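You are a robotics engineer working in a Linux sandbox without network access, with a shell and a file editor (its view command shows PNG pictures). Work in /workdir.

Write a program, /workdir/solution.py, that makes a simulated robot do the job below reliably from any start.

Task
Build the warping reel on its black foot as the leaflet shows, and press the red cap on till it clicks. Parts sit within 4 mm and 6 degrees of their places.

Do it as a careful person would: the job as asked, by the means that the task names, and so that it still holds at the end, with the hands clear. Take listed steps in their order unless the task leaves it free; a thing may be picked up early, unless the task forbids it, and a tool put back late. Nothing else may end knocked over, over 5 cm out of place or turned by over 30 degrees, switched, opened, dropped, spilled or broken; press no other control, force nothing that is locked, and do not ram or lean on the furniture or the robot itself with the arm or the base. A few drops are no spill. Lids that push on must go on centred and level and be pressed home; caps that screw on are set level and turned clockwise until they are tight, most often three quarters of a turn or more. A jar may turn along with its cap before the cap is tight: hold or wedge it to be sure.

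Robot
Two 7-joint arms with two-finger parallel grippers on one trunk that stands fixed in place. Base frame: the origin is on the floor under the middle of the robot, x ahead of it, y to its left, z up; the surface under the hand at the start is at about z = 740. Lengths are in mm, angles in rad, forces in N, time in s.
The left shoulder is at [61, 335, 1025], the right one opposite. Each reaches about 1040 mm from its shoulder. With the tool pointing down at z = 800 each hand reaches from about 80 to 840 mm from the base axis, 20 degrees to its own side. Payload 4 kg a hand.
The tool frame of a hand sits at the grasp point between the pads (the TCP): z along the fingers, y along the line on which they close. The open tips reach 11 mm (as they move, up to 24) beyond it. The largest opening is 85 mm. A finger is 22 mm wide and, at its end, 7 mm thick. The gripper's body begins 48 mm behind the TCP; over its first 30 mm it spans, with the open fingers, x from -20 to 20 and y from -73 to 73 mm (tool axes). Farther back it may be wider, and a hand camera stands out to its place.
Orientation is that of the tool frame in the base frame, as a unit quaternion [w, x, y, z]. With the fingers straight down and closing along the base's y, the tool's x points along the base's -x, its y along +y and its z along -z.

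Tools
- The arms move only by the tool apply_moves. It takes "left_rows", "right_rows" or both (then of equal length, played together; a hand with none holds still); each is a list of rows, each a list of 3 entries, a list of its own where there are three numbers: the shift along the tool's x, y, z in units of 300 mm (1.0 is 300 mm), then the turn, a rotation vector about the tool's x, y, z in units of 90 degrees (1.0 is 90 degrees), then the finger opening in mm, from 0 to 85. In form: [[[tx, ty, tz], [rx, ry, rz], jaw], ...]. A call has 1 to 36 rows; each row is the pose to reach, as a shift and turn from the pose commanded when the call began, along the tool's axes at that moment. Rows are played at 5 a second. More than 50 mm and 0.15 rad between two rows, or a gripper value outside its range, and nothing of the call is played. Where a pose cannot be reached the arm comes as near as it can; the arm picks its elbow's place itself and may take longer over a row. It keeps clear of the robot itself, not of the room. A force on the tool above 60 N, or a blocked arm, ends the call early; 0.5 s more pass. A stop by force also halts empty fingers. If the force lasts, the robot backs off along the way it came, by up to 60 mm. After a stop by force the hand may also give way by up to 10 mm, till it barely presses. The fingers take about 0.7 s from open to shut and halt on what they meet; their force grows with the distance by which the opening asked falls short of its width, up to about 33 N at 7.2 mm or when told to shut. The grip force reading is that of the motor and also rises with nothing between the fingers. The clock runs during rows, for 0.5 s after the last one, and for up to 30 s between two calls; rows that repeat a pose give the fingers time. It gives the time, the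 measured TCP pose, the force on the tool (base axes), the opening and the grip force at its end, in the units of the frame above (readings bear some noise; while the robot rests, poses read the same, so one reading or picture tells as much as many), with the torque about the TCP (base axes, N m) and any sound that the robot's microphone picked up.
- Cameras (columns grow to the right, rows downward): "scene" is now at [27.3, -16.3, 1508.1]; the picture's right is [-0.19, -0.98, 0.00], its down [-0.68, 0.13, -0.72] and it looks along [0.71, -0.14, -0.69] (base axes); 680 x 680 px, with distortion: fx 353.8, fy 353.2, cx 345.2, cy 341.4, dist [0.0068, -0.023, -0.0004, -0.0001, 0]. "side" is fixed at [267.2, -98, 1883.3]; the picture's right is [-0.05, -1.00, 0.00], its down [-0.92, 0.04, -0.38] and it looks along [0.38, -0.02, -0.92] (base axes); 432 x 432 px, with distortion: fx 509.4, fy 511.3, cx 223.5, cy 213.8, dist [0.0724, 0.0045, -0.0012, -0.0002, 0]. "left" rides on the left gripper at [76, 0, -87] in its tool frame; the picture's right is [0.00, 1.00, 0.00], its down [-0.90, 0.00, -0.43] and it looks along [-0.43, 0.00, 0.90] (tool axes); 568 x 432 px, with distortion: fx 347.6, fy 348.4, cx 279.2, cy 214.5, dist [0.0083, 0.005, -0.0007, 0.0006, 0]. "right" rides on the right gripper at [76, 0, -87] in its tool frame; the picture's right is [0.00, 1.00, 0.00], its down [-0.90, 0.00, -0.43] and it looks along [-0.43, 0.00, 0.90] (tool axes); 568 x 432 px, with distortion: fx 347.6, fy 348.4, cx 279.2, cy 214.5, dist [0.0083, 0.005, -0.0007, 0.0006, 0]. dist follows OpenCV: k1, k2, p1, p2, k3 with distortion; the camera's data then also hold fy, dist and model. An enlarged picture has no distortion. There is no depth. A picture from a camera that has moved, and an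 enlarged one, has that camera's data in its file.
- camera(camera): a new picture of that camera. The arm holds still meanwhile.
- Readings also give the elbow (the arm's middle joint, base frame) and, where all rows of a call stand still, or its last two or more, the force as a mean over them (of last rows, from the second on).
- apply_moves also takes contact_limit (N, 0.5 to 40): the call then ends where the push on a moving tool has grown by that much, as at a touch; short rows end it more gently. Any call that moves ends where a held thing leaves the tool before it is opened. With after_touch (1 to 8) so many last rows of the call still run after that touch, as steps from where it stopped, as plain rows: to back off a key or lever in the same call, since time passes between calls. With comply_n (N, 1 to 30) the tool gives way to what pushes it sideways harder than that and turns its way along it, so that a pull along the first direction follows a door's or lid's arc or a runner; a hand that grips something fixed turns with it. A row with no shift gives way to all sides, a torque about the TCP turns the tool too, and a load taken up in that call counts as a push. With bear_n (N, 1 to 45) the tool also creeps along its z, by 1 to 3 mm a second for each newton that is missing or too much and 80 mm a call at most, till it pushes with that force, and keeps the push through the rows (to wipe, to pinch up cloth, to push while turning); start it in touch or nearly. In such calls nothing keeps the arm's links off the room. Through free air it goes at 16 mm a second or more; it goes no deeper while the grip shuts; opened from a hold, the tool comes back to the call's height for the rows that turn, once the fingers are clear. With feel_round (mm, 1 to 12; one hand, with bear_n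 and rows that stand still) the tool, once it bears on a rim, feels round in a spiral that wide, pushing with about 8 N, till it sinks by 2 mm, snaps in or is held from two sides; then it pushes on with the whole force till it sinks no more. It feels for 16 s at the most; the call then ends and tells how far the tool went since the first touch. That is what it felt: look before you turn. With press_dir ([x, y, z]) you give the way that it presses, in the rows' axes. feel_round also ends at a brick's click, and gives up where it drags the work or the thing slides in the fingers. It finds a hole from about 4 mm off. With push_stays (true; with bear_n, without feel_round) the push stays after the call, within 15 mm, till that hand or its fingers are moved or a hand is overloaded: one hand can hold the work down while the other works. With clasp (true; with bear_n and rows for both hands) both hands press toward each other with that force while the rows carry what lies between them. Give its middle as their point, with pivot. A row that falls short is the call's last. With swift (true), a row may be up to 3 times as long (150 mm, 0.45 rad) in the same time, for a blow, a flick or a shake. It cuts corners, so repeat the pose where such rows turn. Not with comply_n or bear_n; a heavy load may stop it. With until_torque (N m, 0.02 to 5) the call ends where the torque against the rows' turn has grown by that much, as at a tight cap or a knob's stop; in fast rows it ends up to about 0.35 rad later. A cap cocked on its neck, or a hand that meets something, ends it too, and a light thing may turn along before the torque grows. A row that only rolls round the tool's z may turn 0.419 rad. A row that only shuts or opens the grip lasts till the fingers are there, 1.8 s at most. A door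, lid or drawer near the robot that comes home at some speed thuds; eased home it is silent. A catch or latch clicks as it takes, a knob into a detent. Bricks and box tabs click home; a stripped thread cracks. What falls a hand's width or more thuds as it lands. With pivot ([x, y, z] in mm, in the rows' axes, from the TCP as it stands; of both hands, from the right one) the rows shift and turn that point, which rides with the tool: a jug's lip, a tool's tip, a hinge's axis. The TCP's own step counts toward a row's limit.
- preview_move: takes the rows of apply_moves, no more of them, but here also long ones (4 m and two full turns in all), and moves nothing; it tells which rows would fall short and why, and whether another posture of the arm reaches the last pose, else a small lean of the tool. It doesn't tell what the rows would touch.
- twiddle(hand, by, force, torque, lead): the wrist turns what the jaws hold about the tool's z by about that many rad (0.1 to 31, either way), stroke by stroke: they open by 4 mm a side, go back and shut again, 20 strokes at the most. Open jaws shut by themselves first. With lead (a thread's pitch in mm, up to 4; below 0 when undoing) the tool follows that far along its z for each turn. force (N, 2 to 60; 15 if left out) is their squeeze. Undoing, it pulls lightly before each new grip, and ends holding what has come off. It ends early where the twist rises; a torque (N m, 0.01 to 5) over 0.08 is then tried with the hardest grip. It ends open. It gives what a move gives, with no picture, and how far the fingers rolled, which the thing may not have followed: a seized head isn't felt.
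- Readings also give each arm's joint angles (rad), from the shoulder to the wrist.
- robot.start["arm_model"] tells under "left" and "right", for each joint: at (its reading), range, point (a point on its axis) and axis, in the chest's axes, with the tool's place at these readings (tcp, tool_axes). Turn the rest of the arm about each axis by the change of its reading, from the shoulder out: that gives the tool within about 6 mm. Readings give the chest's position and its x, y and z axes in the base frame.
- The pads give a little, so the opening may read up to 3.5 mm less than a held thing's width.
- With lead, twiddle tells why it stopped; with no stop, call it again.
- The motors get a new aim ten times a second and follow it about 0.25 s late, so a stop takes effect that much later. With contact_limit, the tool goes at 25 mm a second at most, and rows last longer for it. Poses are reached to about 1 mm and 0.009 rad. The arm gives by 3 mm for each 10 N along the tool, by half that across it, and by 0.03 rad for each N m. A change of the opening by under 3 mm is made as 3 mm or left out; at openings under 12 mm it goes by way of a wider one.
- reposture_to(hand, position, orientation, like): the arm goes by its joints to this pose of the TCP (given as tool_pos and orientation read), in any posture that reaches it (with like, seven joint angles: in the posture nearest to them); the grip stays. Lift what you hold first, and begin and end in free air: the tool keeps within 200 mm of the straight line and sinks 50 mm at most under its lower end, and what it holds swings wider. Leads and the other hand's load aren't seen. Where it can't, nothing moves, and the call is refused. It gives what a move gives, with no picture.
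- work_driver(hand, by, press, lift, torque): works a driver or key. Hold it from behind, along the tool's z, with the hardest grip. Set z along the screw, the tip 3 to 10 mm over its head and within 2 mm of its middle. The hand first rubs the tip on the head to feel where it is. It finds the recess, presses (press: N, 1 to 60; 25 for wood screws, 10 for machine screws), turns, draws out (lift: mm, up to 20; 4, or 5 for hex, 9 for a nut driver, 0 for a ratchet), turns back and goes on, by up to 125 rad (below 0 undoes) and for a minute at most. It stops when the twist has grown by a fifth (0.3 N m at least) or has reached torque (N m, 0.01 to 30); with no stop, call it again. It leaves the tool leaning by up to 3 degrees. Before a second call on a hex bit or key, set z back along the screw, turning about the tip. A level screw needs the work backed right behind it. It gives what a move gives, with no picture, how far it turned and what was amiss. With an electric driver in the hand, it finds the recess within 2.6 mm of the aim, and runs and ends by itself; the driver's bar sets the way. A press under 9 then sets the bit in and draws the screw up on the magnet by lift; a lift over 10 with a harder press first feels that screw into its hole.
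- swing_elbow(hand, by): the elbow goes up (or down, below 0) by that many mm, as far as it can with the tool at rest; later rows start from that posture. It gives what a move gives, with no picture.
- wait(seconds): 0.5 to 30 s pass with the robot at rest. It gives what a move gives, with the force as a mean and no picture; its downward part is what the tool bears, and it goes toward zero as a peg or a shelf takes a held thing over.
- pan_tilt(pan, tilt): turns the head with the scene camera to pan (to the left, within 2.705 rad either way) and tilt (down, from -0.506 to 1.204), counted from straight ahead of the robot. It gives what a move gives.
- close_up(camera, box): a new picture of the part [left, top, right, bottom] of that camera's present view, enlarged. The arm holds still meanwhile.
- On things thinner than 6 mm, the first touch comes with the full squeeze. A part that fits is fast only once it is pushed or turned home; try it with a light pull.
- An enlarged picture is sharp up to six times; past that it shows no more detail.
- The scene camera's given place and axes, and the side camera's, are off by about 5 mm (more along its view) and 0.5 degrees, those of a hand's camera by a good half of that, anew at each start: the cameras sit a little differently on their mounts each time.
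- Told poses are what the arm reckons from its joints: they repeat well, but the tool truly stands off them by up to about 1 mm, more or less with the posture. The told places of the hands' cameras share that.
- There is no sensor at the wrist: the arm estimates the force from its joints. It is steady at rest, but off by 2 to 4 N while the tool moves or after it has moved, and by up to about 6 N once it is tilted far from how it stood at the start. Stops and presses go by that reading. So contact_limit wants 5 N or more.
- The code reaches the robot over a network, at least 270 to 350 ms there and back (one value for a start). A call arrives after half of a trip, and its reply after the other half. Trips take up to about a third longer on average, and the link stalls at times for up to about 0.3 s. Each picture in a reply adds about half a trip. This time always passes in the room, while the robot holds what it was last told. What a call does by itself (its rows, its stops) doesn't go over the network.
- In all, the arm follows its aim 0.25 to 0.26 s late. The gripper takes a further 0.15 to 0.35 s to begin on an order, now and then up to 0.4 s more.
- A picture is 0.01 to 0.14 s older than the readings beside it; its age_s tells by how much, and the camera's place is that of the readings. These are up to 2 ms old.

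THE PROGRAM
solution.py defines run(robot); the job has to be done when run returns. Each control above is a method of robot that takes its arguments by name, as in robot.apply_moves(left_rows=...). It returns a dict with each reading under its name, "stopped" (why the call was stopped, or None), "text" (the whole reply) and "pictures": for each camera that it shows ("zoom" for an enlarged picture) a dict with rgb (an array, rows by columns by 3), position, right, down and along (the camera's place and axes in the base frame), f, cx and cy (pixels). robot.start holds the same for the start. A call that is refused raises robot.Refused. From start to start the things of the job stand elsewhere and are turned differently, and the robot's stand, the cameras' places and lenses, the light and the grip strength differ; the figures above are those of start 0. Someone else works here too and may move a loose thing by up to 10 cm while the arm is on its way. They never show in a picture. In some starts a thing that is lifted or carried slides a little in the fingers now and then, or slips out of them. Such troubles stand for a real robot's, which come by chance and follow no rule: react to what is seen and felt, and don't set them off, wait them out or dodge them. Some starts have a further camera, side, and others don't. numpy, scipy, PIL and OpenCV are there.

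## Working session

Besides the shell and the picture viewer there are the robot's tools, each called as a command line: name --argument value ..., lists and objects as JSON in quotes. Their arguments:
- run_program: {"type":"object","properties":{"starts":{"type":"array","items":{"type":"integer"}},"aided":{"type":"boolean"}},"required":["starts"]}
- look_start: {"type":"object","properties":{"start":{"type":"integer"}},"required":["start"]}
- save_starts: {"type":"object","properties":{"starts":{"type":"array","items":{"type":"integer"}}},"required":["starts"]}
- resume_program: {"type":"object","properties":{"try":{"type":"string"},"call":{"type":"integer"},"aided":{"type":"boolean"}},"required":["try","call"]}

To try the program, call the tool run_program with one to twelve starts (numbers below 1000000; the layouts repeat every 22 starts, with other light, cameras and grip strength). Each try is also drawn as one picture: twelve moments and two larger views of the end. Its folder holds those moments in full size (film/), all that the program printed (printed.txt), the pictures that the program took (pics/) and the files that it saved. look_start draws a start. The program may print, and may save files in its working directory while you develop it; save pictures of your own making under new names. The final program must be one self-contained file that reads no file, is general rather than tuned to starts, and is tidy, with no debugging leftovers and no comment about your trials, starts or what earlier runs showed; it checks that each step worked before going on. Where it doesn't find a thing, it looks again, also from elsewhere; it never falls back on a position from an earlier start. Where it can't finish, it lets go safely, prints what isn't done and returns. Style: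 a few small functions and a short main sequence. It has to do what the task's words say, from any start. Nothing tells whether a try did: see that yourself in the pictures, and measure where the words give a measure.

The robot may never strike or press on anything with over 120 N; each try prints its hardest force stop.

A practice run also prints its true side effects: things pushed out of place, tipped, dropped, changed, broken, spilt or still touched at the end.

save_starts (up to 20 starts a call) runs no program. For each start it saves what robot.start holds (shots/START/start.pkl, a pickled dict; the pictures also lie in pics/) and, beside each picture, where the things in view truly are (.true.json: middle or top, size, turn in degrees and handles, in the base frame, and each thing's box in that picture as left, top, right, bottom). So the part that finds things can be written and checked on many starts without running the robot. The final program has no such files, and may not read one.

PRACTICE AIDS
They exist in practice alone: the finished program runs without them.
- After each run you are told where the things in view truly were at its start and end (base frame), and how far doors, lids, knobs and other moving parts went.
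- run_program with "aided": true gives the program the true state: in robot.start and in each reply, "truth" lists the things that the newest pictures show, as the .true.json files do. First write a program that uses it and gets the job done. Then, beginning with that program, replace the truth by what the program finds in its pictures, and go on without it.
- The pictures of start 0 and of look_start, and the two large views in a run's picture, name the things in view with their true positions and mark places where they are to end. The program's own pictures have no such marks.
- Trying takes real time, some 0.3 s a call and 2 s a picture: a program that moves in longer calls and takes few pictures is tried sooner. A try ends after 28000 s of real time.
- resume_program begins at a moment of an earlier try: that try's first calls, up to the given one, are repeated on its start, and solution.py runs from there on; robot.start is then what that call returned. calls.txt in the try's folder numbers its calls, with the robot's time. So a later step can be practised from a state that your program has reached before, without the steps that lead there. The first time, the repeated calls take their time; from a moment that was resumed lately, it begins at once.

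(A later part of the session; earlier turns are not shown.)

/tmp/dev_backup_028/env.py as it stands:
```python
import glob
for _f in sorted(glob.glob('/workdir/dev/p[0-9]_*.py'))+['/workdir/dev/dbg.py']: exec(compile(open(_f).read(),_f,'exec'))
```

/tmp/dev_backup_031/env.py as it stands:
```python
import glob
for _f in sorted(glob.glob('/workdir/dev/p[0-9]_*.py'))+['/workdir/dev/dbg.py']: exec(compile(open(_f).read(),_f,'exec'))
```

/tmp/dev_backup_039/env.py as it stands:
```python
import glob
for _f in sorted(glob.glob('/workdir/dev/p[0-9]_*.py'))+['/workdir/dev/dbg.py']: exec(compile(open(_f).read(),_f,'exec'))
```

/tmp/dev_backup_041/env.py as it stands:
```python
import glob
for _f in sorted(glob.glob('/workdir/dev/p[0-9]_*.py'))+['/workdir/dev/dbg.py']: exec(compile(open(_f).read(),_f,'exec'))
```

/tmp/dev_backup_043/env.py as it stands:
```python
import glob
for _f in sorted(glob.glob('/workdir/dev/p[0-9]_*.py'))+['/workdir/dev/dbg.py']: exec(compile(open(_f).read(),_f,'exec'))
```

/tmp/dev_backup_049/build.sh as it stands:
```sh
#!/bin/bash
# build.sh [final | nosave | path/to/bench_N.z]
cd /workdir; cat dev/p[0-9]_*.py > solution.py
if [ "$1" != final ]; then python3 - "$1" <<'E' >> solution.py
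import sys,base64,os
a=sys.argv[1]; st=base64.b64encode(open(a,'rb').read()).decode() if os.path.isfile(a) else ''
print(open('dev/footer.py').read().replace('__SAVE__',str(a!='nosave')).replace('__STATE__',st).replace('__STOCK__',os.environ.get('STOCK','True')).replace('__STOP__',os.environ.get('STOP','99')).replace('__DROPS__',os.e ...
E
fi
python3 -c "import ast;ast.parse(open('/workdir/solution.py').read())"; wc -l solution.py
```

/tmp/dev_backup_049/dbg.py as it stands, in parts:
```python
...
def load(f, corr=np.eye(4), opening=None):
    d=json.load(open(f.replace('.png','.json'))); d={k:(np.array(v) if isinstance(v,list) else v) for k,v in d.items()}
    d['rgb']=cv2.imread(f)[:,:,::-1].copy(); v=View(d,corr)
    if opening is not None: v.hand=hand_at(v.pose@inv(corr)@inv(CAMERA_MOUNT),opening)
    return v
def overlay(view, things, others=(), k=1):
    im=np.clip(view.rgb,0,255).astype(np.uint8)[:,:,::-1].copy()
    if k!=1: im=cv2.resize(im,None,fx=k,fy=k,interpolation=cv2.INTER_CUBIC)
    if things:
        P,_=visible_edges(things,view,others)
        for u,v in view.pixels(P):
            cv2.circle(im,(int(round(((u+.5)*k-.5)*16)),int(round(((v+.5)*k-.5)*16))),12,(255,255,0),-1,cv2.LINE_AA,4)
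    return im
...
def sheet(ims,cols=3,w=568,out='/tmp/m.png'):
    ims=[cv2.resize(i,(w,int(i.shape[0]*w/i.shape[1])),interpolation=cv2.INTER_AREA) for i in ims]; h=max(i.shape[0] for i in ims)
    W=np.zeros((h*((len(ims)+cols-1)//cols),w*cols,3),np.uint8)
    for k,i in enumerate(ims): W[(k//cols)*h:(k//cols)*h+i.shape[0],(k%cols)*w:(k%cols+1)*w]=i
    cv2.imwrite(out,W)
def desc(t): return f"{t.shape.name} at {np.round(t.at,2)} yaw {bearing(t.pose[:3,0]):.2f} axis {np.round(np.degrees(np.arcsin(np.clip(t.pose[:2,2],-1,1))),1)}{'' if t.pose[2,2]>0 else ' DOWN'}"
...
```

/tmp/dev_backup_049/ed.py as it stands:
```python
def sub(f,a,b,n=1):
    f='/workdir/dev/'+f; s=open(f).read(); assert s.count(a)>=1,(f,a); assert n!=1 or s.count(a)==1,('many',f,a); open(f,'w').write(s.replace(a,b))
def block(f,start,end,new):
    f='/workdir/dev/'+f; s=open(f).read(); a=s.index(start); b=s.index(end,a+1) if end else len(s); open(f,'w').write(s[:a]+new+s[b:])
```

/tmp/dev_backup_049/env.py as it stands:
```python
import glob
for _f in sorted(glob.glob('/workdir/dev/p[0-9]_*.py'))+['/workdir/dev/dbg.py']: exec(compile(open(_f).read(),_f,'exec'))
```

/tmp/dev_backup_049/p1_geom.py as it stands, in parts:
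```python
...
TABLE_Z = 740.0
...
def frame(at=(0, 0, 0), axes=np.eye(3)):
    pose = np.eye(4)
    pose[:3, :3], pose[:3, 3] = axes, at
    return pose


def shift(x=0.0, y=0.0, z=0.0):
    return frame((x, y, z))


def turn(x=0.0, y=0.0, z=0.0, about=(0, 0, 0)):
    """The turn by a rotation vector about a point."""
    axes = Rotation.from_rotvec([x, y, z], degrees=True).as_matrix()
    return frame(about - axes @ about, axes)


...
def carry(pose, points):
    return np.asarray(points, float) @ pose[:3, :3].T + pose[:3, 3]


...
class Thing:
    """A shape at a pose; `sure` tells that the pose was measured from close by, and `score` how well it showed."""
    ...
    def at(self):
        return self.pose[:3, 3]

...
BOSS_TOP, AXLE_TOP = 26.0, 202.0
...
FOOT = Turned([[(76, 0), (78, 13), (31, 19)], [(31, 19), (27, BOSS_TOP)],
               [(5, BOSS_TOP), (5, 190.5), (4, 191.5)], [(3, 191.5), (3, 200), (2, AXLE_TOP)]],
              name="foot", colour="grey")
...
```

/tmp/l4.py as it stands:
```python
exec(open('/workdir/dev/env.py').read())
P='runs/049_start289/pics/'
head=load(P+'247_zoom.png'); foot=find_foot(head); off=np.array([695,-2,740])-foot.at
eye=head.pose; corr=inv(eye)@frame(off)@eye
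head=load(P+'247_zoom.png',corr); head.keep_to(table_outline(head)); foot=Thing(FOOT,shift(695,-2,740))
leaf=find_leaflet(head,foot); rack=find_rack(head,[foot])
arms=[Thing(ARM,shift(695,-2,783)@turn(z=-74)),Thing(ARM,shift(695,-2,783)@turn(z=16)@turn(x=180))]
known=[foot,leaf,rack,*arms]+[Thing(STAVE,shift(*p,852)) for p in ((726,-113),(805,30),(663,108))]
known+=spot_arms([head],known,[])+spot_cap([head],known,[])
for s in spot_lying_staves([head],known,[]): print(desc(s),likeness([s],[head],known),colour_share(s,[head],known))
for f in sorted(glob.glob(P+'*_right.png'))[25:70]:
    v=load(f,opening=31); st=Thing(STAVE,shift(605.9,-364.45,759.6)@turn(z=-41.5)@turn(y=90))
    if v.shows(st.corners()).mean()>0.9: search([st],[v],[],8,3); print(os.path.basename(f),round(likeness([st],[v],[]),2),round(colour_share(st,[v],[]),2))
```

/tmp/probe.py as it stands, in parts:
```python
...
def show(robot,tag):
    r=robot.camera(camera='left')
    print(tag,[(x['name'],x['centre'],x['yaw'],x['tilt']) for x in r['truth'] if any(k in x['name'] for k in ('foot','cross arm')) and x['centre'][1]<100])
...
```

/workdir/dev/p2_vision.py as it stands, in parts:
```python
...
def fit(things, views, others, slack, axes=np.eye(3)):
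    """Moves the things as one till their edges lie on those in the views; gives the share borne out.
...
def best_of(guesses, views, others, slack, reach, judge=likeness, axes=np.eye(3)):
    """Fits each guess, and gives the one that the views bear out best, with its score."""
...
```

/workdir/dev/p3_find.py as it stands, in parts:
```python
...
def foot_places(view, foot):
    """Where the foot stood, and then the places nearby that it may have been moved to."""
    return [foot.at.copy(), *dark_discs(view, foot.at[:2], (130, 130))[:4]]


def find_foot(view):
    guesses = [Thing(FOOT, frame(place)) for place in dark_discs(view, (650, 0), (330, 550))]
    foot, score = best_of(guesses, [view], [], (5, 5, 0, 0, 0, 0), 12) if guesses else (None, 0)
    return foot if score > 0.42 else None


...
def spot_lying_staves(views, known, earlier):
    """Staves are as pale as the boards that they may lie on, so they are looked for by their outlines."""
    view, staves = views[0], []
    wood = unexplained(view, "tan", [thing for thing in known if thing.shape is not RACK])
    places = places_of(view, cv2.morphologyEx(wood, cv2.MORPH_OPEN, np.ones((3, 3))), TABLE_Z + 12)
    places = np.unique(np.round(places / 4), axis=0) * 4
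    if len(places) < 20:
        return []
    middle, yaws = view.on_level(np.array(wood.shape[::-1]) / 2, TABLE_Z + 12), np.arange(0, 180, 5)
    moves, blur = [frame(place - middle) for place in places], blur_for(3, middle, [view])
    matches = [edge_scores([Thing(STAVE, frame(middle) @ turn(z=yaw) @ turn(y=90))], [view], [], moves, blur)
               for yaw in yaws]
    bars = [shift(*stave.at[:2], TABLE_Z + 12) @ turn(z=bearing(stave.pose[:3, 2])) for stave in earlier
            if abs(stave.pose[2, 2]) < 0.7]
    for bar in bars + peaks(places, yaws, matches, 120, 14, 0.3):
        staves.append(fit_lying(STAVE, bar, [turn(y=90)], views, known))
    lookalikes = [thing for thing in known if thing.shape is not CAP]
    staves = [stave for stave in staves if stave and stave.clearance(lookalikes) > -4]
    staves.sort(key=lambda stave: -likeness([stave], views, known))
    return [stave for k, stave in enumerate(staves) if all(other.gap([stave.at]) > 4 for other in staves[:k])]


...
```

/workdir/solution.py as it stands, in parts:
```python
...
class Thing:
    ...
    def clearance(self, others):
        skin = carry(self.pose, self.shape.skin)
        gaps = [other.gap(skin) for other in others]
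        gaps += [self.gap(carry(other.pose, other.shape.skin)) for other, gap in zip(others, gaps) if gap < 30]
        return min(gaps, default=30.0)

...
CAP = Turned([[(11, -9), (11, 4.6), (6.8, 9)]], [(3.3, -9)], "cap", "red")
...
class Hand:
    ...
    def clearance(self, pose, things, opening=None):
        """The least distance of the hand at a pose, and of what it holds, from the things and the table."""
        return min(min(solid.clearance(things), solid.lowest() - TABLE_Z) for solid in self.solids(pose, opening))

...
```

View /tmp/m.png

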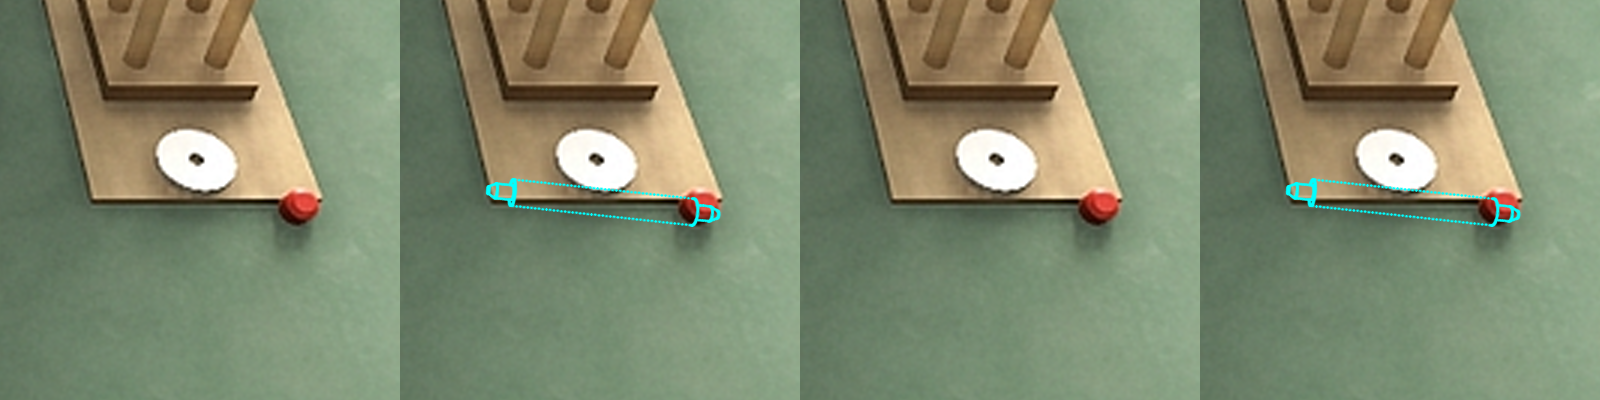

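```bash
cd /workdir; python3 - <<'E'
exec(open('dev/ed.py').read())
sub('p3_find.py','''    lookalikes = [thing for thing in known if thing.shape is not CAP]
    staves = [stave for stave in staves if stave and stave.clearance(lookalikes) > -4]
''','''    in_the_way = [thing for thing in known if thing.shape is not CAP or len(views) == 1]
    staves = [stave for stave in staves if stave and stave.clearance(in_the_way) > -4]
''')
sub('p3_find.py','''    """Staves are as pale as the boards that they may lie on, so they are looked for by their outlines."""
''','''    """Staves are as pale as the boards that they may lie on, so they are looked for by their outlines.

    They can't lie inside other things; but the cap's rough place doesn't rule out one that two views show.
    """
''')
E
python3 /tmp/l3.py | cut -c1-150; python3 /tmp/l4.py | head -1; dev/build.sh final; awk 'length>120{print FNR}' solution.py; cp solution.py /tmp/solution_050.py; cp -r dev /tmp/dev_backup_050
```

```text
foot at [682.75   3.27 740.  ] yaw -0.00 axis [ 0. -0.]
rack at [ 712.3  -308.72  740.  ] yaw 0.51 axis [ 0. -0.]
['cap at [ 633.39 -405.76  751.  ] yaw 0.00 axis [0. 0.]']
clearance -4.828695566319664 4.769779132914742
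['stave at [ 605.87 -364.49  759.9 ] yaw 144.58 axis [-48.5  41.5]']
close cap ['cap at [ 625.48 -408.82  753.5 ] yaw 90.29 axis [-2.4 -0.5]']
rack at [ 712.3  -308.75  740.  ] yaw 0.53 axis [ 0. -0.]
['cap at [ 633.35 -405.61  751.  ] yaw 0.00 axis [0. 0.]']
clearance -4.882075148898238 4.766793948545338
['stave at [ 605.87 -364.49  759.9 ] yaw 144.58 axis [-48.5  41.5]']
close cap ['cap at [ 625.48 -408.82  753.5 ] yaw 90.29 axis [-2.4 -0.5]']
[ 633. -406.  751.] 1 ('right', (array([ 578., -340.,  778.]), -42, -35), array([583.49, -33.97, 852.  ])) 0.0
[ 626 -409  749] 1 ('right', (array([ 578., -340.,  778.]), -42, -35), array([583.49, -33.97, 852.  ])) 0.0
[ 631 -397  754] 1 ('right', (array([ 578., -340.,  778.]), -42, -35), array([583.49, -33.97, 852.  ])) 0.0
stave at [ 619.76 -366.11  752.  ] yaw 138.93 axis [-49.  41.] 0.6579107052129051 0.97822374
2000 solution.py
```

run_program --starts '[289,301,302,303,304,305,306,307,308,309,310,311]'

```text
start 289: the program ran to its end; ended at 752 s after 321 calls; force stops 0; side effects: none; picture: runs/050_start289/film.png
truly, at the start (base frame, mm): reel foot middle [695.0, -2.0, 841.0], turned -66.0 degrees; cross arm middle [711.0, 150.0, 755.0], turned -4.0 degrees; cross arm middle [715.0, 206.0, 755.0], turned -4.0 degrees; cross arm middle [719.0, 262.0, 755.0], turned -4.0 degrees; cross arm middle [723.0, 318.0, 755.0], turned -4.0 degrees; reel stave middle [710.0, -280.0, 824.0], turned -90.0 degrees; reel stave middle [710.0, -340.0, 824.0], turned -90.0 degrees; reel stave middle [768.0, -280.0, 824.0], turned -90.0 degrees; reel stave middle [768.0, -340.0, 824.0], turned -90.0 degrees; white bearing ring middle [645.0, -241.0, 750.0], turned -104.0 degrees; red end cap middle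 [631.0, -397.0, 754.0], turned 151.0 degrees; stave rack middle [700.0, -310.0, 752.0], turned -90.0 degrees; arm board middle [717.0, 234.0, 743.0], turned -94.0 degrees
truly, at the end (base frame, mm): reel foot middle [695.0, -2.0, 841.0], turned -66.0 degrees; cross arm middle [695.0, -3.0, 783.0], turned -72.0 degrees; cross arm middle [695.0, -3.0, 783.0], turned 17.0 degrees; cross arm middle [695.0, -3.0, 921.0], turned -72.0 degrees; cross arm middle [694.0, -2.0, 921.0], turned 16.0 degrees; reel stave middle [730.0, -112.0, 852.0], turned -82.0 degrees; reel stave middle [805.0, 31.0, 852.0], turned -62.0 degrees; reel stave middle [660.0, 107.0, 852.0], turned -62.0 degrees; reel stave middle [585.0, -36.0, 852.0], turned -63.0 degrees; white bearing ring middle [695.0, -2.0, 770.0], turned -113.0 degrees; red end cap middle [695.0, -2.0, 941.0], turned -81.0 degrees; blue towel middle [640.0, 516.0, 766.0], its own corners [[584.0, 430.0, 749.0], [617.0, 485.0, 741.0], [675.0, 600.0, 741.0], [580.0, 480.0, 754.0]], 16% lying open
the cross arm is not where it was

start 301: the program ran to its end; ended at 137 s after 41 calls; force stops 0; side effects: none; picture: runs/050_start301/film.png
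truly, at the start (base frame, mm): 
truly, at the end (base frame, mm): 
the foot has moved between two looks
the foot has moved between two looks
the foot has moved between two looks
Not done: bearing ring, cross arm, cross arm, stave, stave, stave, stave, cross arm, cross arm, cap

start 302: the program ran to its end; ended at 879 s after 332 calls; force stops 0; side effects: none; picture: runs/050_start302/film.png
truly, at the start (base frame, mm): reel foot middle [581.0, -207.0, 841.0], turned -2.0 degrees; cross arm middle [610.0, 56.0, 755.0], turned 0.0 degrees; cross arm middle [610.0, 112.0, 755.0], turned 0.0 degrees; cross arm middle [610.0, 168.0, 755.0], turned 0.0 degrees; cross arm middle [610.0, 224.0, 755.0], turned 0.0 degrees; reel stave middle [625.0, -423.0, 824.0], turned -100.0 degrees; reel stave middle [614.0, -482.0, 824.0], turned -100.0 degrees; reel stave middle [682.0, -434.0, 824.0], turned -100.0 degrees; reel stave middle [671.0, -493.0, 824.0], turned -100.0 degrees; white bearing ring middle [547.0, -402.0, 750.0], turned -100.0 degrees; red end cap middle [488.0, -502.0, 753.0], turned -129.0 degrees; stave rack middle [610.0, -451.0, 752.0], turned -100.0 degrees; arm board middle [610.0, 140.0, 743.0], turned -90.0 degrees
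truly, at the end (base frame, mm): reel foot middle [581.0, -207.0, 841.0], turned -2.0 degrees; cross arm middle [581.0, -207.0, 783.0], turned -76.0 degrees; cross arm middle [581.0, -207.0, 783.0], turned 15.0 degrees; cross arm middle [581.0, -207.0, 921.0], turned -76.0 degrees; cross arm middle [581.0, -207.0, 921.0], turned 15.0 degrees; reel stave middle [609.0, -319.0, 852.0], turned -91.0 degrees; reel stave middle [470.0, -237.0, 852.0], turned -132.0 degrees; reel stave middle [553.0, -96.0, 852.0], turned -65.0 degrees; reel stave middle [692.0, -178.0, 852.0], turned -20.0 degrees; white bearing ring middle [581.0, -207.0, 770.0], turned -79.0 degrees; red end cap middle [581.0, -207.0, 941.0], turned 14.0 degrees; blue towel middle [540.0, 416.0, 766.0], its own corners [[484.0, 330.0, 749.0], [517.0, 385.0, 741.0], [575.0, 500.0, 741.0], [480.0, 380.0, 754.0]], 16% lying open; stave rack middle [610.0, -451.0, 752.0], turned -100.0 degrees
the cross arm is not where it was

start 303: the program ran to its end; ended at 697 s after 293 calls; force stops 0; side effects: none; picture: runs/050_start303/film.png
truly, at the start (base frame, mm): reel foot middle [683.0, -86.0, 841.0], turned 84.0 degrees; cross arm middle [593.0, 95.0, 755.0], turned -3.0 degrees; cross arm middle [645.0, 144.0, 755.0], turned 1.0 degrees; cross arm middle [601.0, 193.0, 755.0], turned -1.0 degrees; cross arm middle [643.0, 256.0, 755.0], turned 1.0 degrees; reel stave middle [641.0, -356.0, 824.0], turned -93.0 degrees; reel stave middle [638.0, -416.0, 824.0], turned -93.0 degrees; reel stave middle [699.0, -359.0, 824.0], turned -93.0 degrees; reel stave middle [696.0, -419.0, 824.0], turned -93.0 degrees; white bearing ring middle [545.0, -346.0, 750.0], turned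 -18.0 degrees; red end cap middle [656.0, -267.0, 749.0], turned -151.0 degrees; arm board middle [645.0, 172.0, 743.0], turned -89.0 degrees; blue towel middle [590.0, 466.0, 766.0], its own corners [[534.0, 380.0, 749.0], [567.0, 435.0, 741.0], [625.0, 550.0, 741.0], [530.0, 430.0, 754.0]], 16% lying open; stave rack middle [630.0, -385.0, 752.0], turned -93.0 degrees
truly, at the end (base frame, mm): reel foot middle [683.0, -86.0, 841.0], turned 84.0 degrees; cross arm middle [683.0, -86.0, 783.0], turned -60.0 degrees; cross arm middle [683.0, -87.0, 783.0], turned 30.0 degrees; cross arm middle [683.0, -87.0, 921.0], turned -60.0 degrees; cross arm middle [683.0, -87.0, 921.0], turned 30.0 degrees; reel stave middle [740.0, -187.0, 852.0], turned -70.0 degrees; reel stave middle [782.0, -29.0, 852.0], turned -60.0 degrees; reel stave middle [626.0, 13.0, 852.0], turned -66.0 degrees; reel stave middle [583.0, -144.0, 852.0], turned -70.0 degrees; white bearing ring middle [683.0, -87.0, 770.0], turned 45.0 degrees; red end cap middle [683.0, -86.0, 941.0], turned -137.0 degrees; blue towel middle [590.0, 466.0, 766.0], its own corners [[534.0, 380.0, 749.0], [567.0, 435.0, 741.0], [625.0, 550.0, 741.0], [530.0, 430.0, 754.0]], 16% lying open; stave rack middle [630.0, -385.0, 752.0], turned -93.0 degrees

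start 304: the program ran to its end; ended at 720 s after 278 calls; force stops 0; side effects: none; picture: runs/050_start304/film.png
truly, at the start (base frame, mm): 
truly, at the end (base frame, mm): reel foot middle [556.0, -71.0, 841.0], turned 73.0 degrees; cross arm middle [556.0, -72.0, 783.0], turned -62.0 degrees; cross arm middle [556.0, -72.0, 783.0], turned 29.0 degrees; cross arm middle [556.0, -72.0, 921.0], turned -62.0 degrees; cross arm middle [556.0, -72.0, 921.0], turned 29.0 degrees; reel stave middle [610.0, -173.0, 852.0], turned -83.0 degrees; reel stave middle [656.0, -15.0, 852.0], turned -72.0 degrees; reel stave middle [502.0, 30.0, 852.0], turned -62.0 degrees; reel stave middle [456.0, -128.0, 852.0], turned -114.0 degrees; white bearing ring middle [556.0, -71.0, 770.0], turned 165.0 degrees; red end cap middle [556.0, -71.0, 941.0], turned 35.0 degrees; blue towel middle [540.0, 516.0, 766.0], its own corners [[484.0, 430.0, 749.0], [517.0, 485.0, 741.0], [575.0, 600.0, 741.0], [480.0, 480.0, 754.0]], 16% lying open; stave rack middle [613.0, -303.0, 752.0], turned -98.0 degrees

start 305: the program ran to its end; ended at 809 s after 331 calls; force stops 0; side effects: none; picture: runs/050_start305/film.png
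truly, at the start (base frame, mm): reel foot middle [686.0, -42.0, 841.0], turned -19.0 degrees; cross arm middle [646.0, 187.0, 755.0], turned -163.0 degrees; cross arm middle [670.0, 259.0, 755.0], turned 4.0 degrees; cross arm middle [667.0, 315.0, 755.0], turned 4.0 degrees; cross arm middle [664.0, 371.0, 755.0], turned 4.0 degrees; reel stave middle [681.0, -249.0, 824.0], turned -87.0 degrees; reel stave middle [684.0, -308.0, 824.0], turned -87.0 degrees; reel stave middle [739.0, -246.0, 824.0], turned -87.0 degrees; reel stave middle [742.0, -306.0, 824.0], turned -87.0 degrees; white bearing ring middle [601.0, -244.0, 750.0], turned -87.0 degrees; red end cap middle [764.0, -174.0, 749.0], turned -172.0 degrees; arm board middle [669.0, 287.0, 743.0], turned -86.0 degrees
truly, at the end (base frame, mm): reel foot middle [686.0, -41.0, 841.0], turned -19.0 degrees; cross arm middle [686.0, -41.0, 783.0], turned 127.0 degrees; cross arm middle [686.0, -42.0, 783.0], turned 37.0 degrees; cross arm middle [686.0, -41.0, 921.0], turned -53.0 degrees; cross arm middle [686.0, -41.0, 921.0], turned 37.0 degrees; reel stave middle [755.0, -134.0, 852.0], turned -85.0 degrees; reel stave middle [778.0, 28.0, 852.0], turned -74.0 degrees; reel stave middle [616.0, 51.0, 852.0], turned -64.0 degrees; reel stave middle [594.0, -110.0, 852.0], turned -65.0 degrees; white bearing ring middle [687.0, -41.0, 770.0], turned -103.0 degrees; red end cap middle [686.0, -41.0, 941.0], turned 138.0 degrees; blue towel middle [590.0, 566.0, 766.0], its own corners [[534.0, 480.0, 749.0], [567.0, 535.0, 741.0], [625.0, 650.0, 741.0], [530.0, 530.0, 754.0]], 16% lying open
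the stave doesn't sit right
the stave doesn't sit right

start 306: the program ran to its end; ended at 698 s after 292 calls; force stops 0; side effects: none; picture: runs/050_start306/film.png
truly, at the start (base frame, mm): reel foot middle [651.0, -25.0, 841.0], turned -75.0 degrees; cross arm middle [660.0, 206.0, 755.0], turned 0.0 degrees; cross arm middle [660.0, 262.0, 755.0], turned 0.0 degrees; cross arm middle [660.0, 318.0, 755.0], turned 0.0 degrees; cross arm middle [660.0, 374.0, 755.0], turned 0.0 degrees; reel stave middle [660.0, -230.0, 824.0], turned -90.0 degrees; reel stave middle [660.0, -290.0, 824.0], turned -90.0 degrees; reel stave middle [718.0, -230.0, 824.0], turned -90.0 degrees; reel stave middle [718.0, -290.0, 824.0], turned -90.0 degrees; white bearing ring middle [602.0, -192.0, 750.0], turned 163.0 degrees; red end cap middle [707.0, -350.0, 749.0], turned 111.0 degrees; stave rack middle [650.0, -260.0, 752.0], turned -90.0 degrees; arm board middle [660.0, 290.0, 743.0], turned -90.0 degrees
truly, at the end (base frame, mm): reel foot middle [651.0, -25.0, 841.0], turned -75.0 degrees; cross arm middle [651.0, -25.0, 783.0], turned -63.0 degrees; cross arm middle [651.0, -25.0, 783.0], turned 27.0 degrees; cross arm middle [651.0, -25.0, 921.0], turned -63.0 degrees; cross arm middle [652.0, -25.0, 921.0], turned 27.0 degrees; reel stave middle [704.0, -127.0, 852.0], turned -76.0 degrees; reel stave middle [753.0, 28.0, 852.0], turned -54.0 degrees; reel stave middle [598.0, 78.0, 852.0], turned -76.0 degrees; reel stave middle [549.0, -78.0, 852.0], turned -72.0 degrees; white bearing ring middle [651.0, -25.0, 770.0], turned -148.0 degrees; red end cap middle [651.0, -25.0, 941.0], turned 64.0 degrees; blue towel middle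 [590.0, 566.0, 766.0], its own corners [[534.0, 480.0, 749.0], [567.0, 535.0, 741.0], [625.0, 650.0, 741.0], [530.0, 530.0, 754.0]], 16% lying open

start 307: the program ran to its end; ended at 905 s after 365 calls; force stops 0; side effects: none; picture: runs/050_start307/film.png
truly, at the start (base frame, mm): reel foot middle [586.0, -72.0, 841.0], turned 6.0 degrees; cross arm middle [603.0, 108.0, 755.0], turned -6.0 degrees; cross arm middle [610.0, 163.0, 755.0], turned -6.0 degrees; cross arm middle [616.0, 219.0, 755.0], turned -6.0 degrees; cross arm middle [622.0, 275.0, 755.0], turned -6.0 degrees; reel stave middle [616.0, -343.0, 824.0], turned -108.0 degrees; reel stave middle [598.0, -400.0, 824.0], turned -108.0 degrees; reel stave middle [671.0, -361.0, 824.0], turned -108.0 degrees; reel stave middle [653.0, -418.0, 824.0], turned -108.0 degrees; white bearing ring middle [540.0, -302.0, 750.0], turned 109.0 degrees; red end cap middle [693.0, -463.0, 751.0], turned -107.0 degrees; arm board middle [613.0, 191.0, 743.0], turned -96.0 degrees
truly, at the end (base frame, mm): reel foot middle [586.0, -72.0, 841.0], turned 6.0 degrees; cross arm middle [586.0, -71.0, 783.0], turned -85.0 degrees; cross arm middle [586.0, -72.0, 783.0], turned 5.0 degrees; cross arm middle [586.0, -72.0, 921.0], turned -85.0 degrees; cross arm middle [587.0, -72.0, 921.0], turned 5.0 degrees; reel stave middle [596.0, -186.0, 852.0], turned -95.0 degrees; reel stave middle [701.0, -61.0, 852.0], turned -73.0 degrees; reel stave middle [576.0, 43.0, 852.0], turned -70.0 degrees; reel stave middle [471.0, -82.0, 852.0], turned -79.0 degrees; white bearing ring middle [586.0, -72.0, 770.0], turned 57.0 degrees; red end cap middle [586.0, -72.0, 941.0], turned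 -56.0 degrees; blue towel middle [540.0, 466.0, 766.0], its own corners [[484.0, 380.0, 749.0], [517.0, 435.0, 741.0], [575.0, 550.0, 741.0], [480.0, 430.0, 754.0]], 16% lying open; stave rack middle [601.0, -368.0, 752.0], turned -109.0 degrees
the cap doesn't go home
the cap can't be brought to its seat with this grip
the cap can't be brought to its seat with this grip

start 308: the program ran to its end; ended at 760 s after 317 calls; force stops 0; side effects: none; picture: runs/050_start308/film.png
truly, at the start (base frame, mm): reel foot middle [694.0, -137.0, 841.0], turned -45.0 degrees; cross arm middle [712.0, 102.0, 755.0], turned 1.0 degrees; cross arm middle [711.0, 158.0, 755.0], turned 1.0 degrees; cross arm middle [710.0, 214.0, 755.0], turned 1.0 degrees; cross arm middle [709.0, 270.0, 755.0], turned 1.0 degrees; reel stave middle [710.0, -330.0, 824.0], turned -90.0 degrees; reel stave middle [710.0, -390.0, 824.0], turned -90.0 degrees; reel stave middle [768.0, -330.0, 824.0], turned -90.0 degrees; reel stave middle [768.0, -390.0, 824.0], turned -90.0 degrees; white bearing ring middle [624.0, -357.0, 750.0], turned 104.0 degrees; red end cap middle [585.0, -419.0, 752.0], turned -33.0 degrees; stave rack middle [700.0, -360.0, 752.0], turned -90.0 degrees; arm board middle [710.0, 186.0, 743.0], turned -89.0 degrees
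truly, at the end (base frame, mm): reel foot middle [694.0, -137.0, 841.0], turned -45.0 degrees; cross arm middle [694.0, -138.0, 783.0], turned -76.0 degrees; cross arm middle [694.0, -138.0, 783.0], turned 14.0 degrees; cross arm middle [694.0, -138.0, 921.0], turned -76.0 degrees; cross arm middle [695.0, -138.0, 921.0], turned 13.0 degrees; reel stave middle [721.0, -249.0, 852.0], turned -87.0 degrees; reel stave middle [806.0, -110.0, 852.0], turned -45.0 degrees; reel stave middle [667.0, -26.0, 852.0], turned -56.0 degrees; reel stave middle [583.0, -165.0, 852.0], turned -91.0 degrees; white bearing ring middle [695.0, -137.0, 770.0], turned 158.0 degrees; red end cap middle [694.0, -137.0, 941.0], turned -15.0 degrees; blue towel middle [640.0, 466.0, 766.0], its own corners [[584.0, 380.0, 749.0], [617.0, 435.0, 741.0], [675.0, 550.0, 741.0], [580.0, 430.0, 754.0]], 16% lying open
the cross arm slipped out of the fingers

start 309: the program ran to its end; ended at 797 s after 315 calls; force stops 0; side effects: none; picture: runs/050_start309/film.png
truly, at the start (base frame, mm): reel foot middle [621.0, -50.0, 841.0], turned -62.0 degrees; cross arm middle [605.0, 145.0, 755.0], turned 5.0 degrees; cross arm middle [600.0, 200.0, 755.0], turned 5.0 degrees; cross arm middle [595.0, 256.0, 755.0], turned 5.0 degrees; cross arm middle [590.0, 312.0, 755.0], turned 5.0 degrees; reel stave middle [632.0, -290.0, 824.0], turned -94.0 degrees; reel stave middle [628.0, -350.0, 824.0], turned -94.0 degrees; reel stave middle [690.0, -294.0, 824.0], turned -94.0 degrees; reel stave middle [686.0, -354.0, 824.0], turned -94.0 degrees; white bearing ring middle [514.0, -403.0, 748.0], turned -29.0 degrees; red end cap middle [567.0, -339.0, 755.0],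 turned 73.0 degrees; arm board middle [597.0, 228.0, 743.0], turned -85.0 degrees
truly, at the end (base frame, mm): reel foot middle [621.0, -50.0, 841.0], turned -62.0 degrees; cross arm middle [621.0, -49.0, 783.0], turned -63.0 degrees; cross arm middle [621.0, -50.0, 783.0], turned 27.0 degrees; cross arm middle [622.0, -50.0, 921.0], turned -63.0 degrees; cross arm middle [621.0, -50.0, 921.0], turned 27.0 degrees; reel stave middle [673.0, -152.0, 852.0], turned -88.0 degrees; reel stave middle [724.0, 1.0, 852.0], turned -52.0 degrees; reel stave middle [569.0, 53.0, 852.0], turned -72.0 degrees; reel stave middle [519.0, -101.0, 852.0], turned -54.0 degrees; white bearing ring middle [622.0, -50.0, 770.0], turned -47.0 degrees; red end cap middle [621.0, -50.0, 941.0], turned 102.0 degrees; blue towel middle [540.0, 516.0, 766.0], its own corners [[484.0, 430.0, 749.0], [517.0, 485.0, 741.0], [575.0, 600.0, 741.0], [480.0, 480.0, 754.0]], 16% lying open; stave rack middle [620.0, -320.0, 752.0], turned -94.0 degrees
the cross arm is not where it was
the cross arm doesn't go home
the cross arm doesn't go home

start 310: the program ran to its end; ended at 805 s after 332 calls; force stops 0; side effects: none; picture: runs/050_start310/film.png
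truly, at the start (base frame, mm): reel foot middle [649.0, -177.0, 841.0], turned -119.0 degrees; cross arm middle [701.0, 39.0, 755.0], turned 174.0 degrees; cross arm middle [711.0, 110.0, 755.0], turned -4.0 degrees; cross arm middle [715.0, 166.0, 755.0], turned -4.0 degrees; cross arm middle [718.0, 222.0, 755.0], turned -4.0 degrees; reel stave middle [714.0, -377.0, 824.0], turned -102.0 degrees; reel stave middle [702.0, -436.0, 824.0], turned -102.0 degrees; reel stave middle [771.0, -389.0, 824.0], turned -102.0 degrees; reel stave middle [759.0, -448.0, 824.0], turned -102.0 degrees; white bearing ring middle [638.0, -353.0, 750.0], turned -102.0 degrees; red end cap middle [596.0, -402.0, 755.0], turned -25.0 degrees; stave rack middle [698.0, -405.0, 752.0], turned -102.0 degrees; blue towel middle [640.0, 417.0, 766.0], its own corners [[584.0, 330.0, 749.0], [617.0, 385.0, 741.0], [675.0, 500.0, 741.0], [580.0, 380.0, 754.0]], 16% lying open
truly, at the end (base frame, mm): reel foot middle [649.0, -177.0, 841.0], turned -119.0 degrees; cross arm middle [649.0, -177.0, 783.0], turned 96.0 degrees; cross arm middle [649.0, -178.0, 921.0], turned 7.0 degrees; cross arm middle [649.0, -178.0, 921.0], turned -84.0 degrees; cross arm middle [649.0, -177.0, 783.0], turned 7.0 degrees; reel stave middle [661.0, -292.0, 852.0], turned -104.0 degrees; reel stave middle [763.0, -163.0, 852.0], turned -81.0 degrees; reel stave middle [638.0, -63.0, 852.0], turned -73.0 degrees; reel stave middle [535.0, -192.0, 852.0], turned -79.0 degrees; white bearing ring middle [649.0, -178.0, 770.0], turned -132.0 degrees; red end cap middle [649.0, -177.0, 941.0], turned 1.0 degrees; blue towel middle [640.0, 417.0, 766.0], its own corners [[584.0, 330.0, 749.0], [617.0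, 385.0, 741.0], [675.0, 500.0, 741.0], [580.0, 380.0, 754.0]], 16% lying open; stave rack middle [698.0, -405.0, 752.0], turned -102.0 degrees
there is no free way for the left hand
there is no free way for the left hand
there is no free way for the left hand

start 311: the program ran to its end; ended at 689 s after 283 calls; force stops 0; side effects: none; picture: runs/050_start311/film.png
truly, at the start (base frame, mm): reel foot middle [695.0, -2.0, 841.0], turned -66.0 degrees; cross arm middle [711.0, 151.0, 755.0], turned -4.0 degrees; cross arm middle [715.0, 206.0, 755.0], turned -4.0 degrees; cross arm middle [719.0, 262.0, 755.0], turned -4.0 degrees; cross arm middle [723.0, 318.0, 755.0], turned -4.0 degrees; reel stave middle [710.0, -280.0, 824.0], turned -90.0 degrees; reel stave middle [710.0, -340.0, 824.0], turned -90.0 degrees; reel stave middle [768.0, -280.0, 824.0], turned -90.0 degrees; reel stave middle [768.0, -340.0, 824.0], turned -90.0 degrees; white bearing ring middle [645.0, -241.0, 750.0], turned -104.0 degrees; red end cap middle [631.0, -397.0, 754.0], turned 151.0 degrees; arm board middle [717.0, 234.0, 743.0], turned -94.0 degrees
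truly, at the end (base frame, mm): reel foot middle [695.0, -2.0, 841.0], turned -66.0 degrees; cross arm middle [695.0, -2.0, 783.0], turned -72.0 degrees; cross arm middle [695.0, -2.0, 783.0], turned 17.0 degrees; cross arm middle [695.0, -2.0, 921.0], turned -72.0 degrees; cross arm middle [695.0, -2.0, 921.0], turned 17.0 degrees; reel stave middle [730.0, -112.0, 852.0], turned -86.0 degrees; reel stave middle [805.0, 32.0, 852.0], turned -55.0 degrees; reel stave middle [661.0, 107.0, 852.0], turned -64.0 degrees; reel stave middle [586.0, -36.0, 852.0], turned -64.0 degrees; white bearing ring middle [695.0, -2.0, 770.0], turned -63.0 degrees; red end cap middle [695.0, -2.0, 941.0], turned -91.0 degrees; blue towel middle [640.0, 517.0, 766.0], its own corners [[584.0, 430.0, 749.0], [617.0, 485.0, 741.0], [675.0, 600.0, 741.0], [580.0, 480.0, 754.0]], 16% lying open
```

```bash
cd /workdir; cat runs/050_start301/calls.txt | tr '\n' ';'; ls runs/050_start301/pics | grep png | tr '\n' ' '; echo; tail -22 runs/050_start310/calls.txt | tr '\n' ';'; grep -c swing runs/050_*/calls.txt runs/049_*/calls.txt | grep -v ":0"; grep -n swing runs/050_start310/calls.txt
```

```text
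1 3.5 s apply_moves;2 13.0 s reposture_to;3 15.8 s apply_moves;4 25.1 s reposture_to;5 26.4 s pan_tilt;6 26.8 s camera;7 28.4 s close_up;8 37.4 s apply_moves;9 37.7 s camera;10 43.2 s apply_moves;11 43.5 s camera;12 48.4 s apply_moves;13 48.9 s camera;14 53.9 s apply_moves;15 54.2 s camera;16 61.1 s apply_moves;17 62.4 s pan_tilt;18 62.7 s camera;19 64.0 s close_up;20 74.1 s apply_moves;21 74.4 s camera;22 79.6 s apply_moves;23 79.9 s camera;24 85.1 s apply_moves;25 85.4 s camera;26 90.3 s apply_moves;27 90.6 s camera;28 97.4 s apply_moves;29 100.2 s reposture_to;30 101.5 s pan_tilt;31 101.8 s camera;32 103.2 s close_up;33 113.4 s apply_moves;34 113.7 s camera;35 119.0 s apply_moves;36 119.3 s camera;37 124.1 s apply_moves;38 124.4 s camera;39 129.4 s apply_moves;40 129.7 s camera;41 136.5 s apply_moves;000_left.png 000_right.png 000_scene.png 000_side.png 008_scene.png 009_zoom.png 012_left.png 015_left.png 018_left.png 021_left.png 025_scene.png 026_zoom.png 029_left.png 032_left.png 035_left.png 038_left.png 043_scene.png 044_zoom.png 047_left.png 049_left.png 052_left.png 054_left.png 
311 760.2 s apply_moves;312 762.2 s apply_moves;313 763.4 s apply_moves;314 765.4 s apply_moves;315 767.4 s apply_moves;316 769.2 s apply_moves;317 777.4 s apply_moves;318 777.7 s camera;319 778.1 s close_up;320 780.6 s apply_moves;321 781.8 s apply_moves;322 783.0 s apply_moves;323 784.2 s apply_moves;324 785.4 s apply_moves;325 786.6 s apply_moves;326 789.6 s apply_moves;327 791.6 s apply_moves;328 793.6 s apply_moves;329 795.4 s apply_moves;330 797.0 s apply_moves;331 801.1 s apply_moves;332 804.9 s reposture_to;runs/050_start310/calls.txt:3
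100:100 259.6 s swing_elbow
101:101 271.0 s swing_elbow
102:102 282.1 s swing_elbow
```

View /workdir/runs/050_start301/film.png

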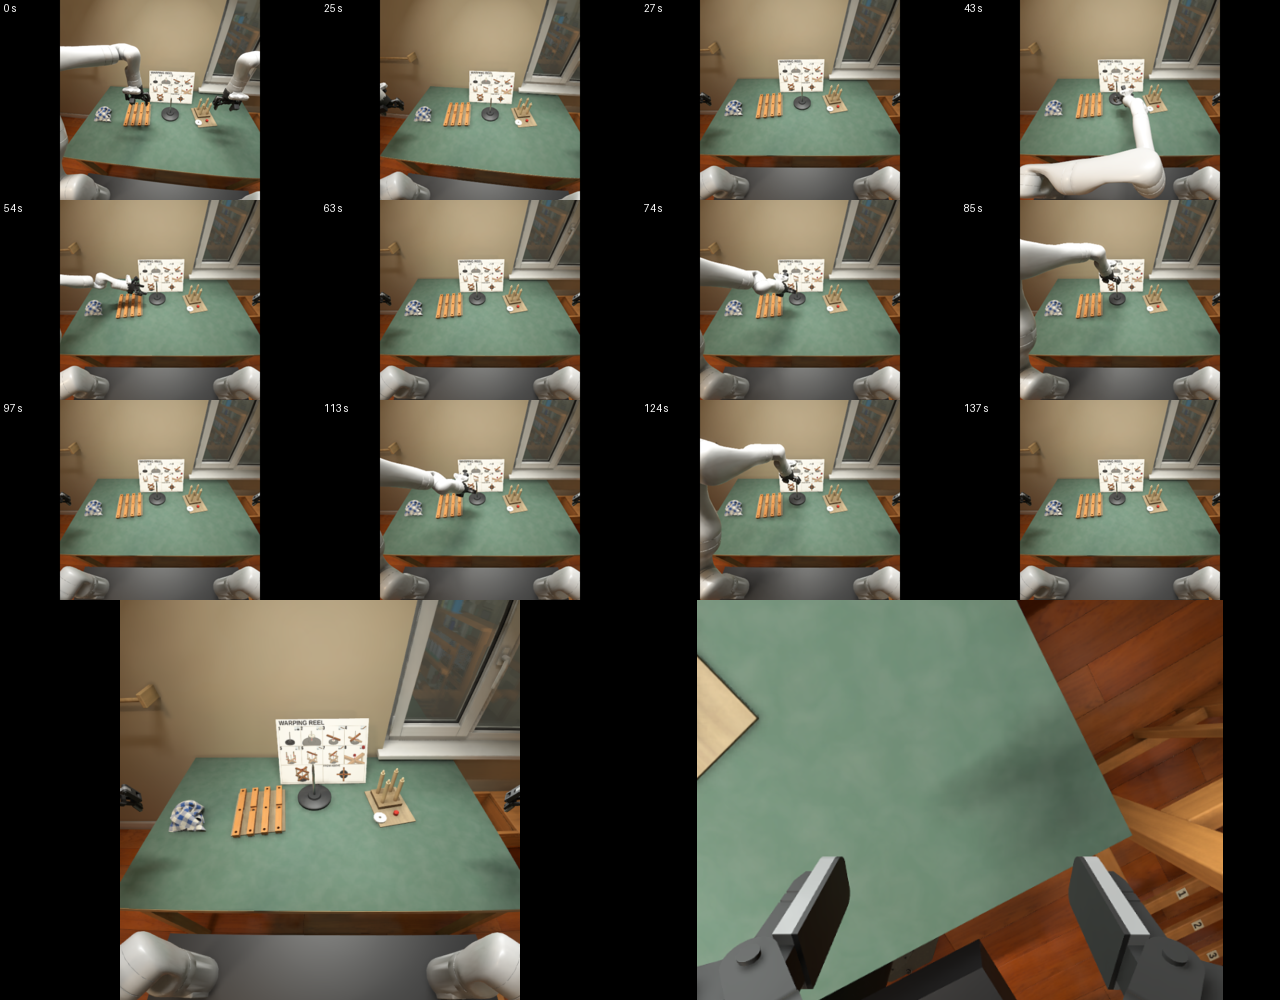

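View /workdir/runs/050_start310/film.png

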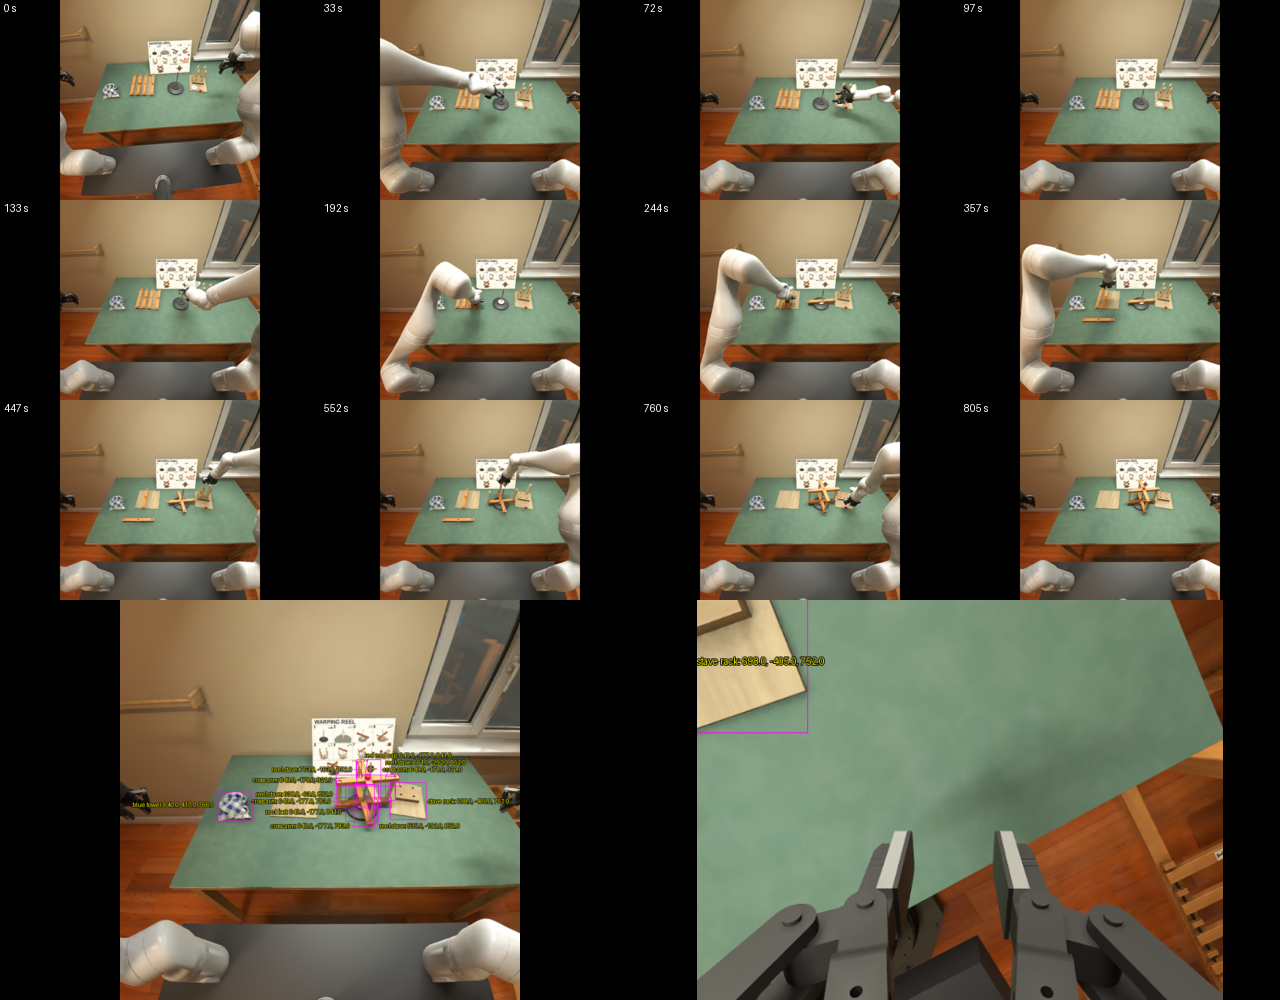

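```bash
cd /workdir; cat > /tmp/c1.py <<'E'
exec(open('/workdir/dev/env.py').read())
P='runs/050_start301/pics/'
head=load(P+'008_scene.png'); F=find_foot(head); print(desc(F)); ims=[]
marks=np.array([(0, 0, 12), (0, 0, AXLE_TOP - 8)]); sights=[]
for f in ('012','015','018','021'):
    view=load(P+f+'_left.png',opening=85)
    guesses=[Thing(FOOT,frame(p)) for p in foot_places(view,F)]
    foot,sc=best_of(guesses,[view],[],(5,5,5,0,0,0),12); a=desc(foot)
    s=fit([foot],[view],[],(5,5,5,1,1,0)); print(f,a,round(sc,2),'->',desc(foot),round(s,2)); ims.append(overlay(view,[foot]))
    if s>0.5: sights.append((view.pose, carry(inv(view.pose) @ foot.pose, marks))); F.pose=shift(*foot.at[:2],TABLE_Z)
def misses(values):
    correction, foot = shift(*values[:3]) @ turn(*values[3:6]), shift(*values[6:], TABLE_Z)
    errors = [(carry(inv(pose @ correction) @ foot, marks) - seen) / (0.5, 0.5, 0.8) for pose, seen in sights]
    return np.r_[np.ravel(errors), values[:6] / (2, 2, 3, 0.25, 0.25, 0.25)]
v=least_squares(misses, np.r_[np.zeros(6), F.at[:2]], loss="soft_l1").x; print(v); print(misses(v).reshape(-1,6))
sheet(ims,cols=2)
E
python3 /tmp/c1.py
```

```text
foot at [657.81  -4.91 740.  ] yaw -0.00 axis [0. 0.]
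012 foot at [723.58  38.87 737.56] yaw 0.00 axis [-0. -0.] 0.74 -> foot at [723.88  39.05 737.19] yaw -0.00 axis [-0.1 -0.2] 0.74
015 foot at [726.98  38.87 741.45] yaw -0.00 axis [-0.  0.] 0.78 -> foot at [727.38  38.86 741.09] yaw -0.00 axis [-0.5  0. ] 0.77
018 foot at [723.24  40.1  737.38] yaw -0.00 axis [-0. -0.] 0.86 -> foot at [723.37  40.37 737.06] yaw -0.00 axis [-0.1 -0.3] 0.88
021 foot at [718.82  39.95 735.81] yaw -0.00 axis [-0. -0.] 0.8 -> foot at [719.6   38.4  733.05] yaw 0.00 axis [ 0.2 -1. ] 0.79
[ -5.24   1.48  -3.28   0.03   0.19  -0.   723.41  43.44]
[[ 0.73  0.42 -0.54  0.73  0.2  -0.5 ]
 [-2.78  1.83  3.96 -0.49 -0.59  4.91]
 [ 2.29 -0.43  0.41  1.7  -0.26  0.4 ]
 [-2.2  -4.09 -5.63 -2.08  1.4  -7.83]
 [-2.62  0.74 -1.09  0.11  0.77 -0.01]]
```

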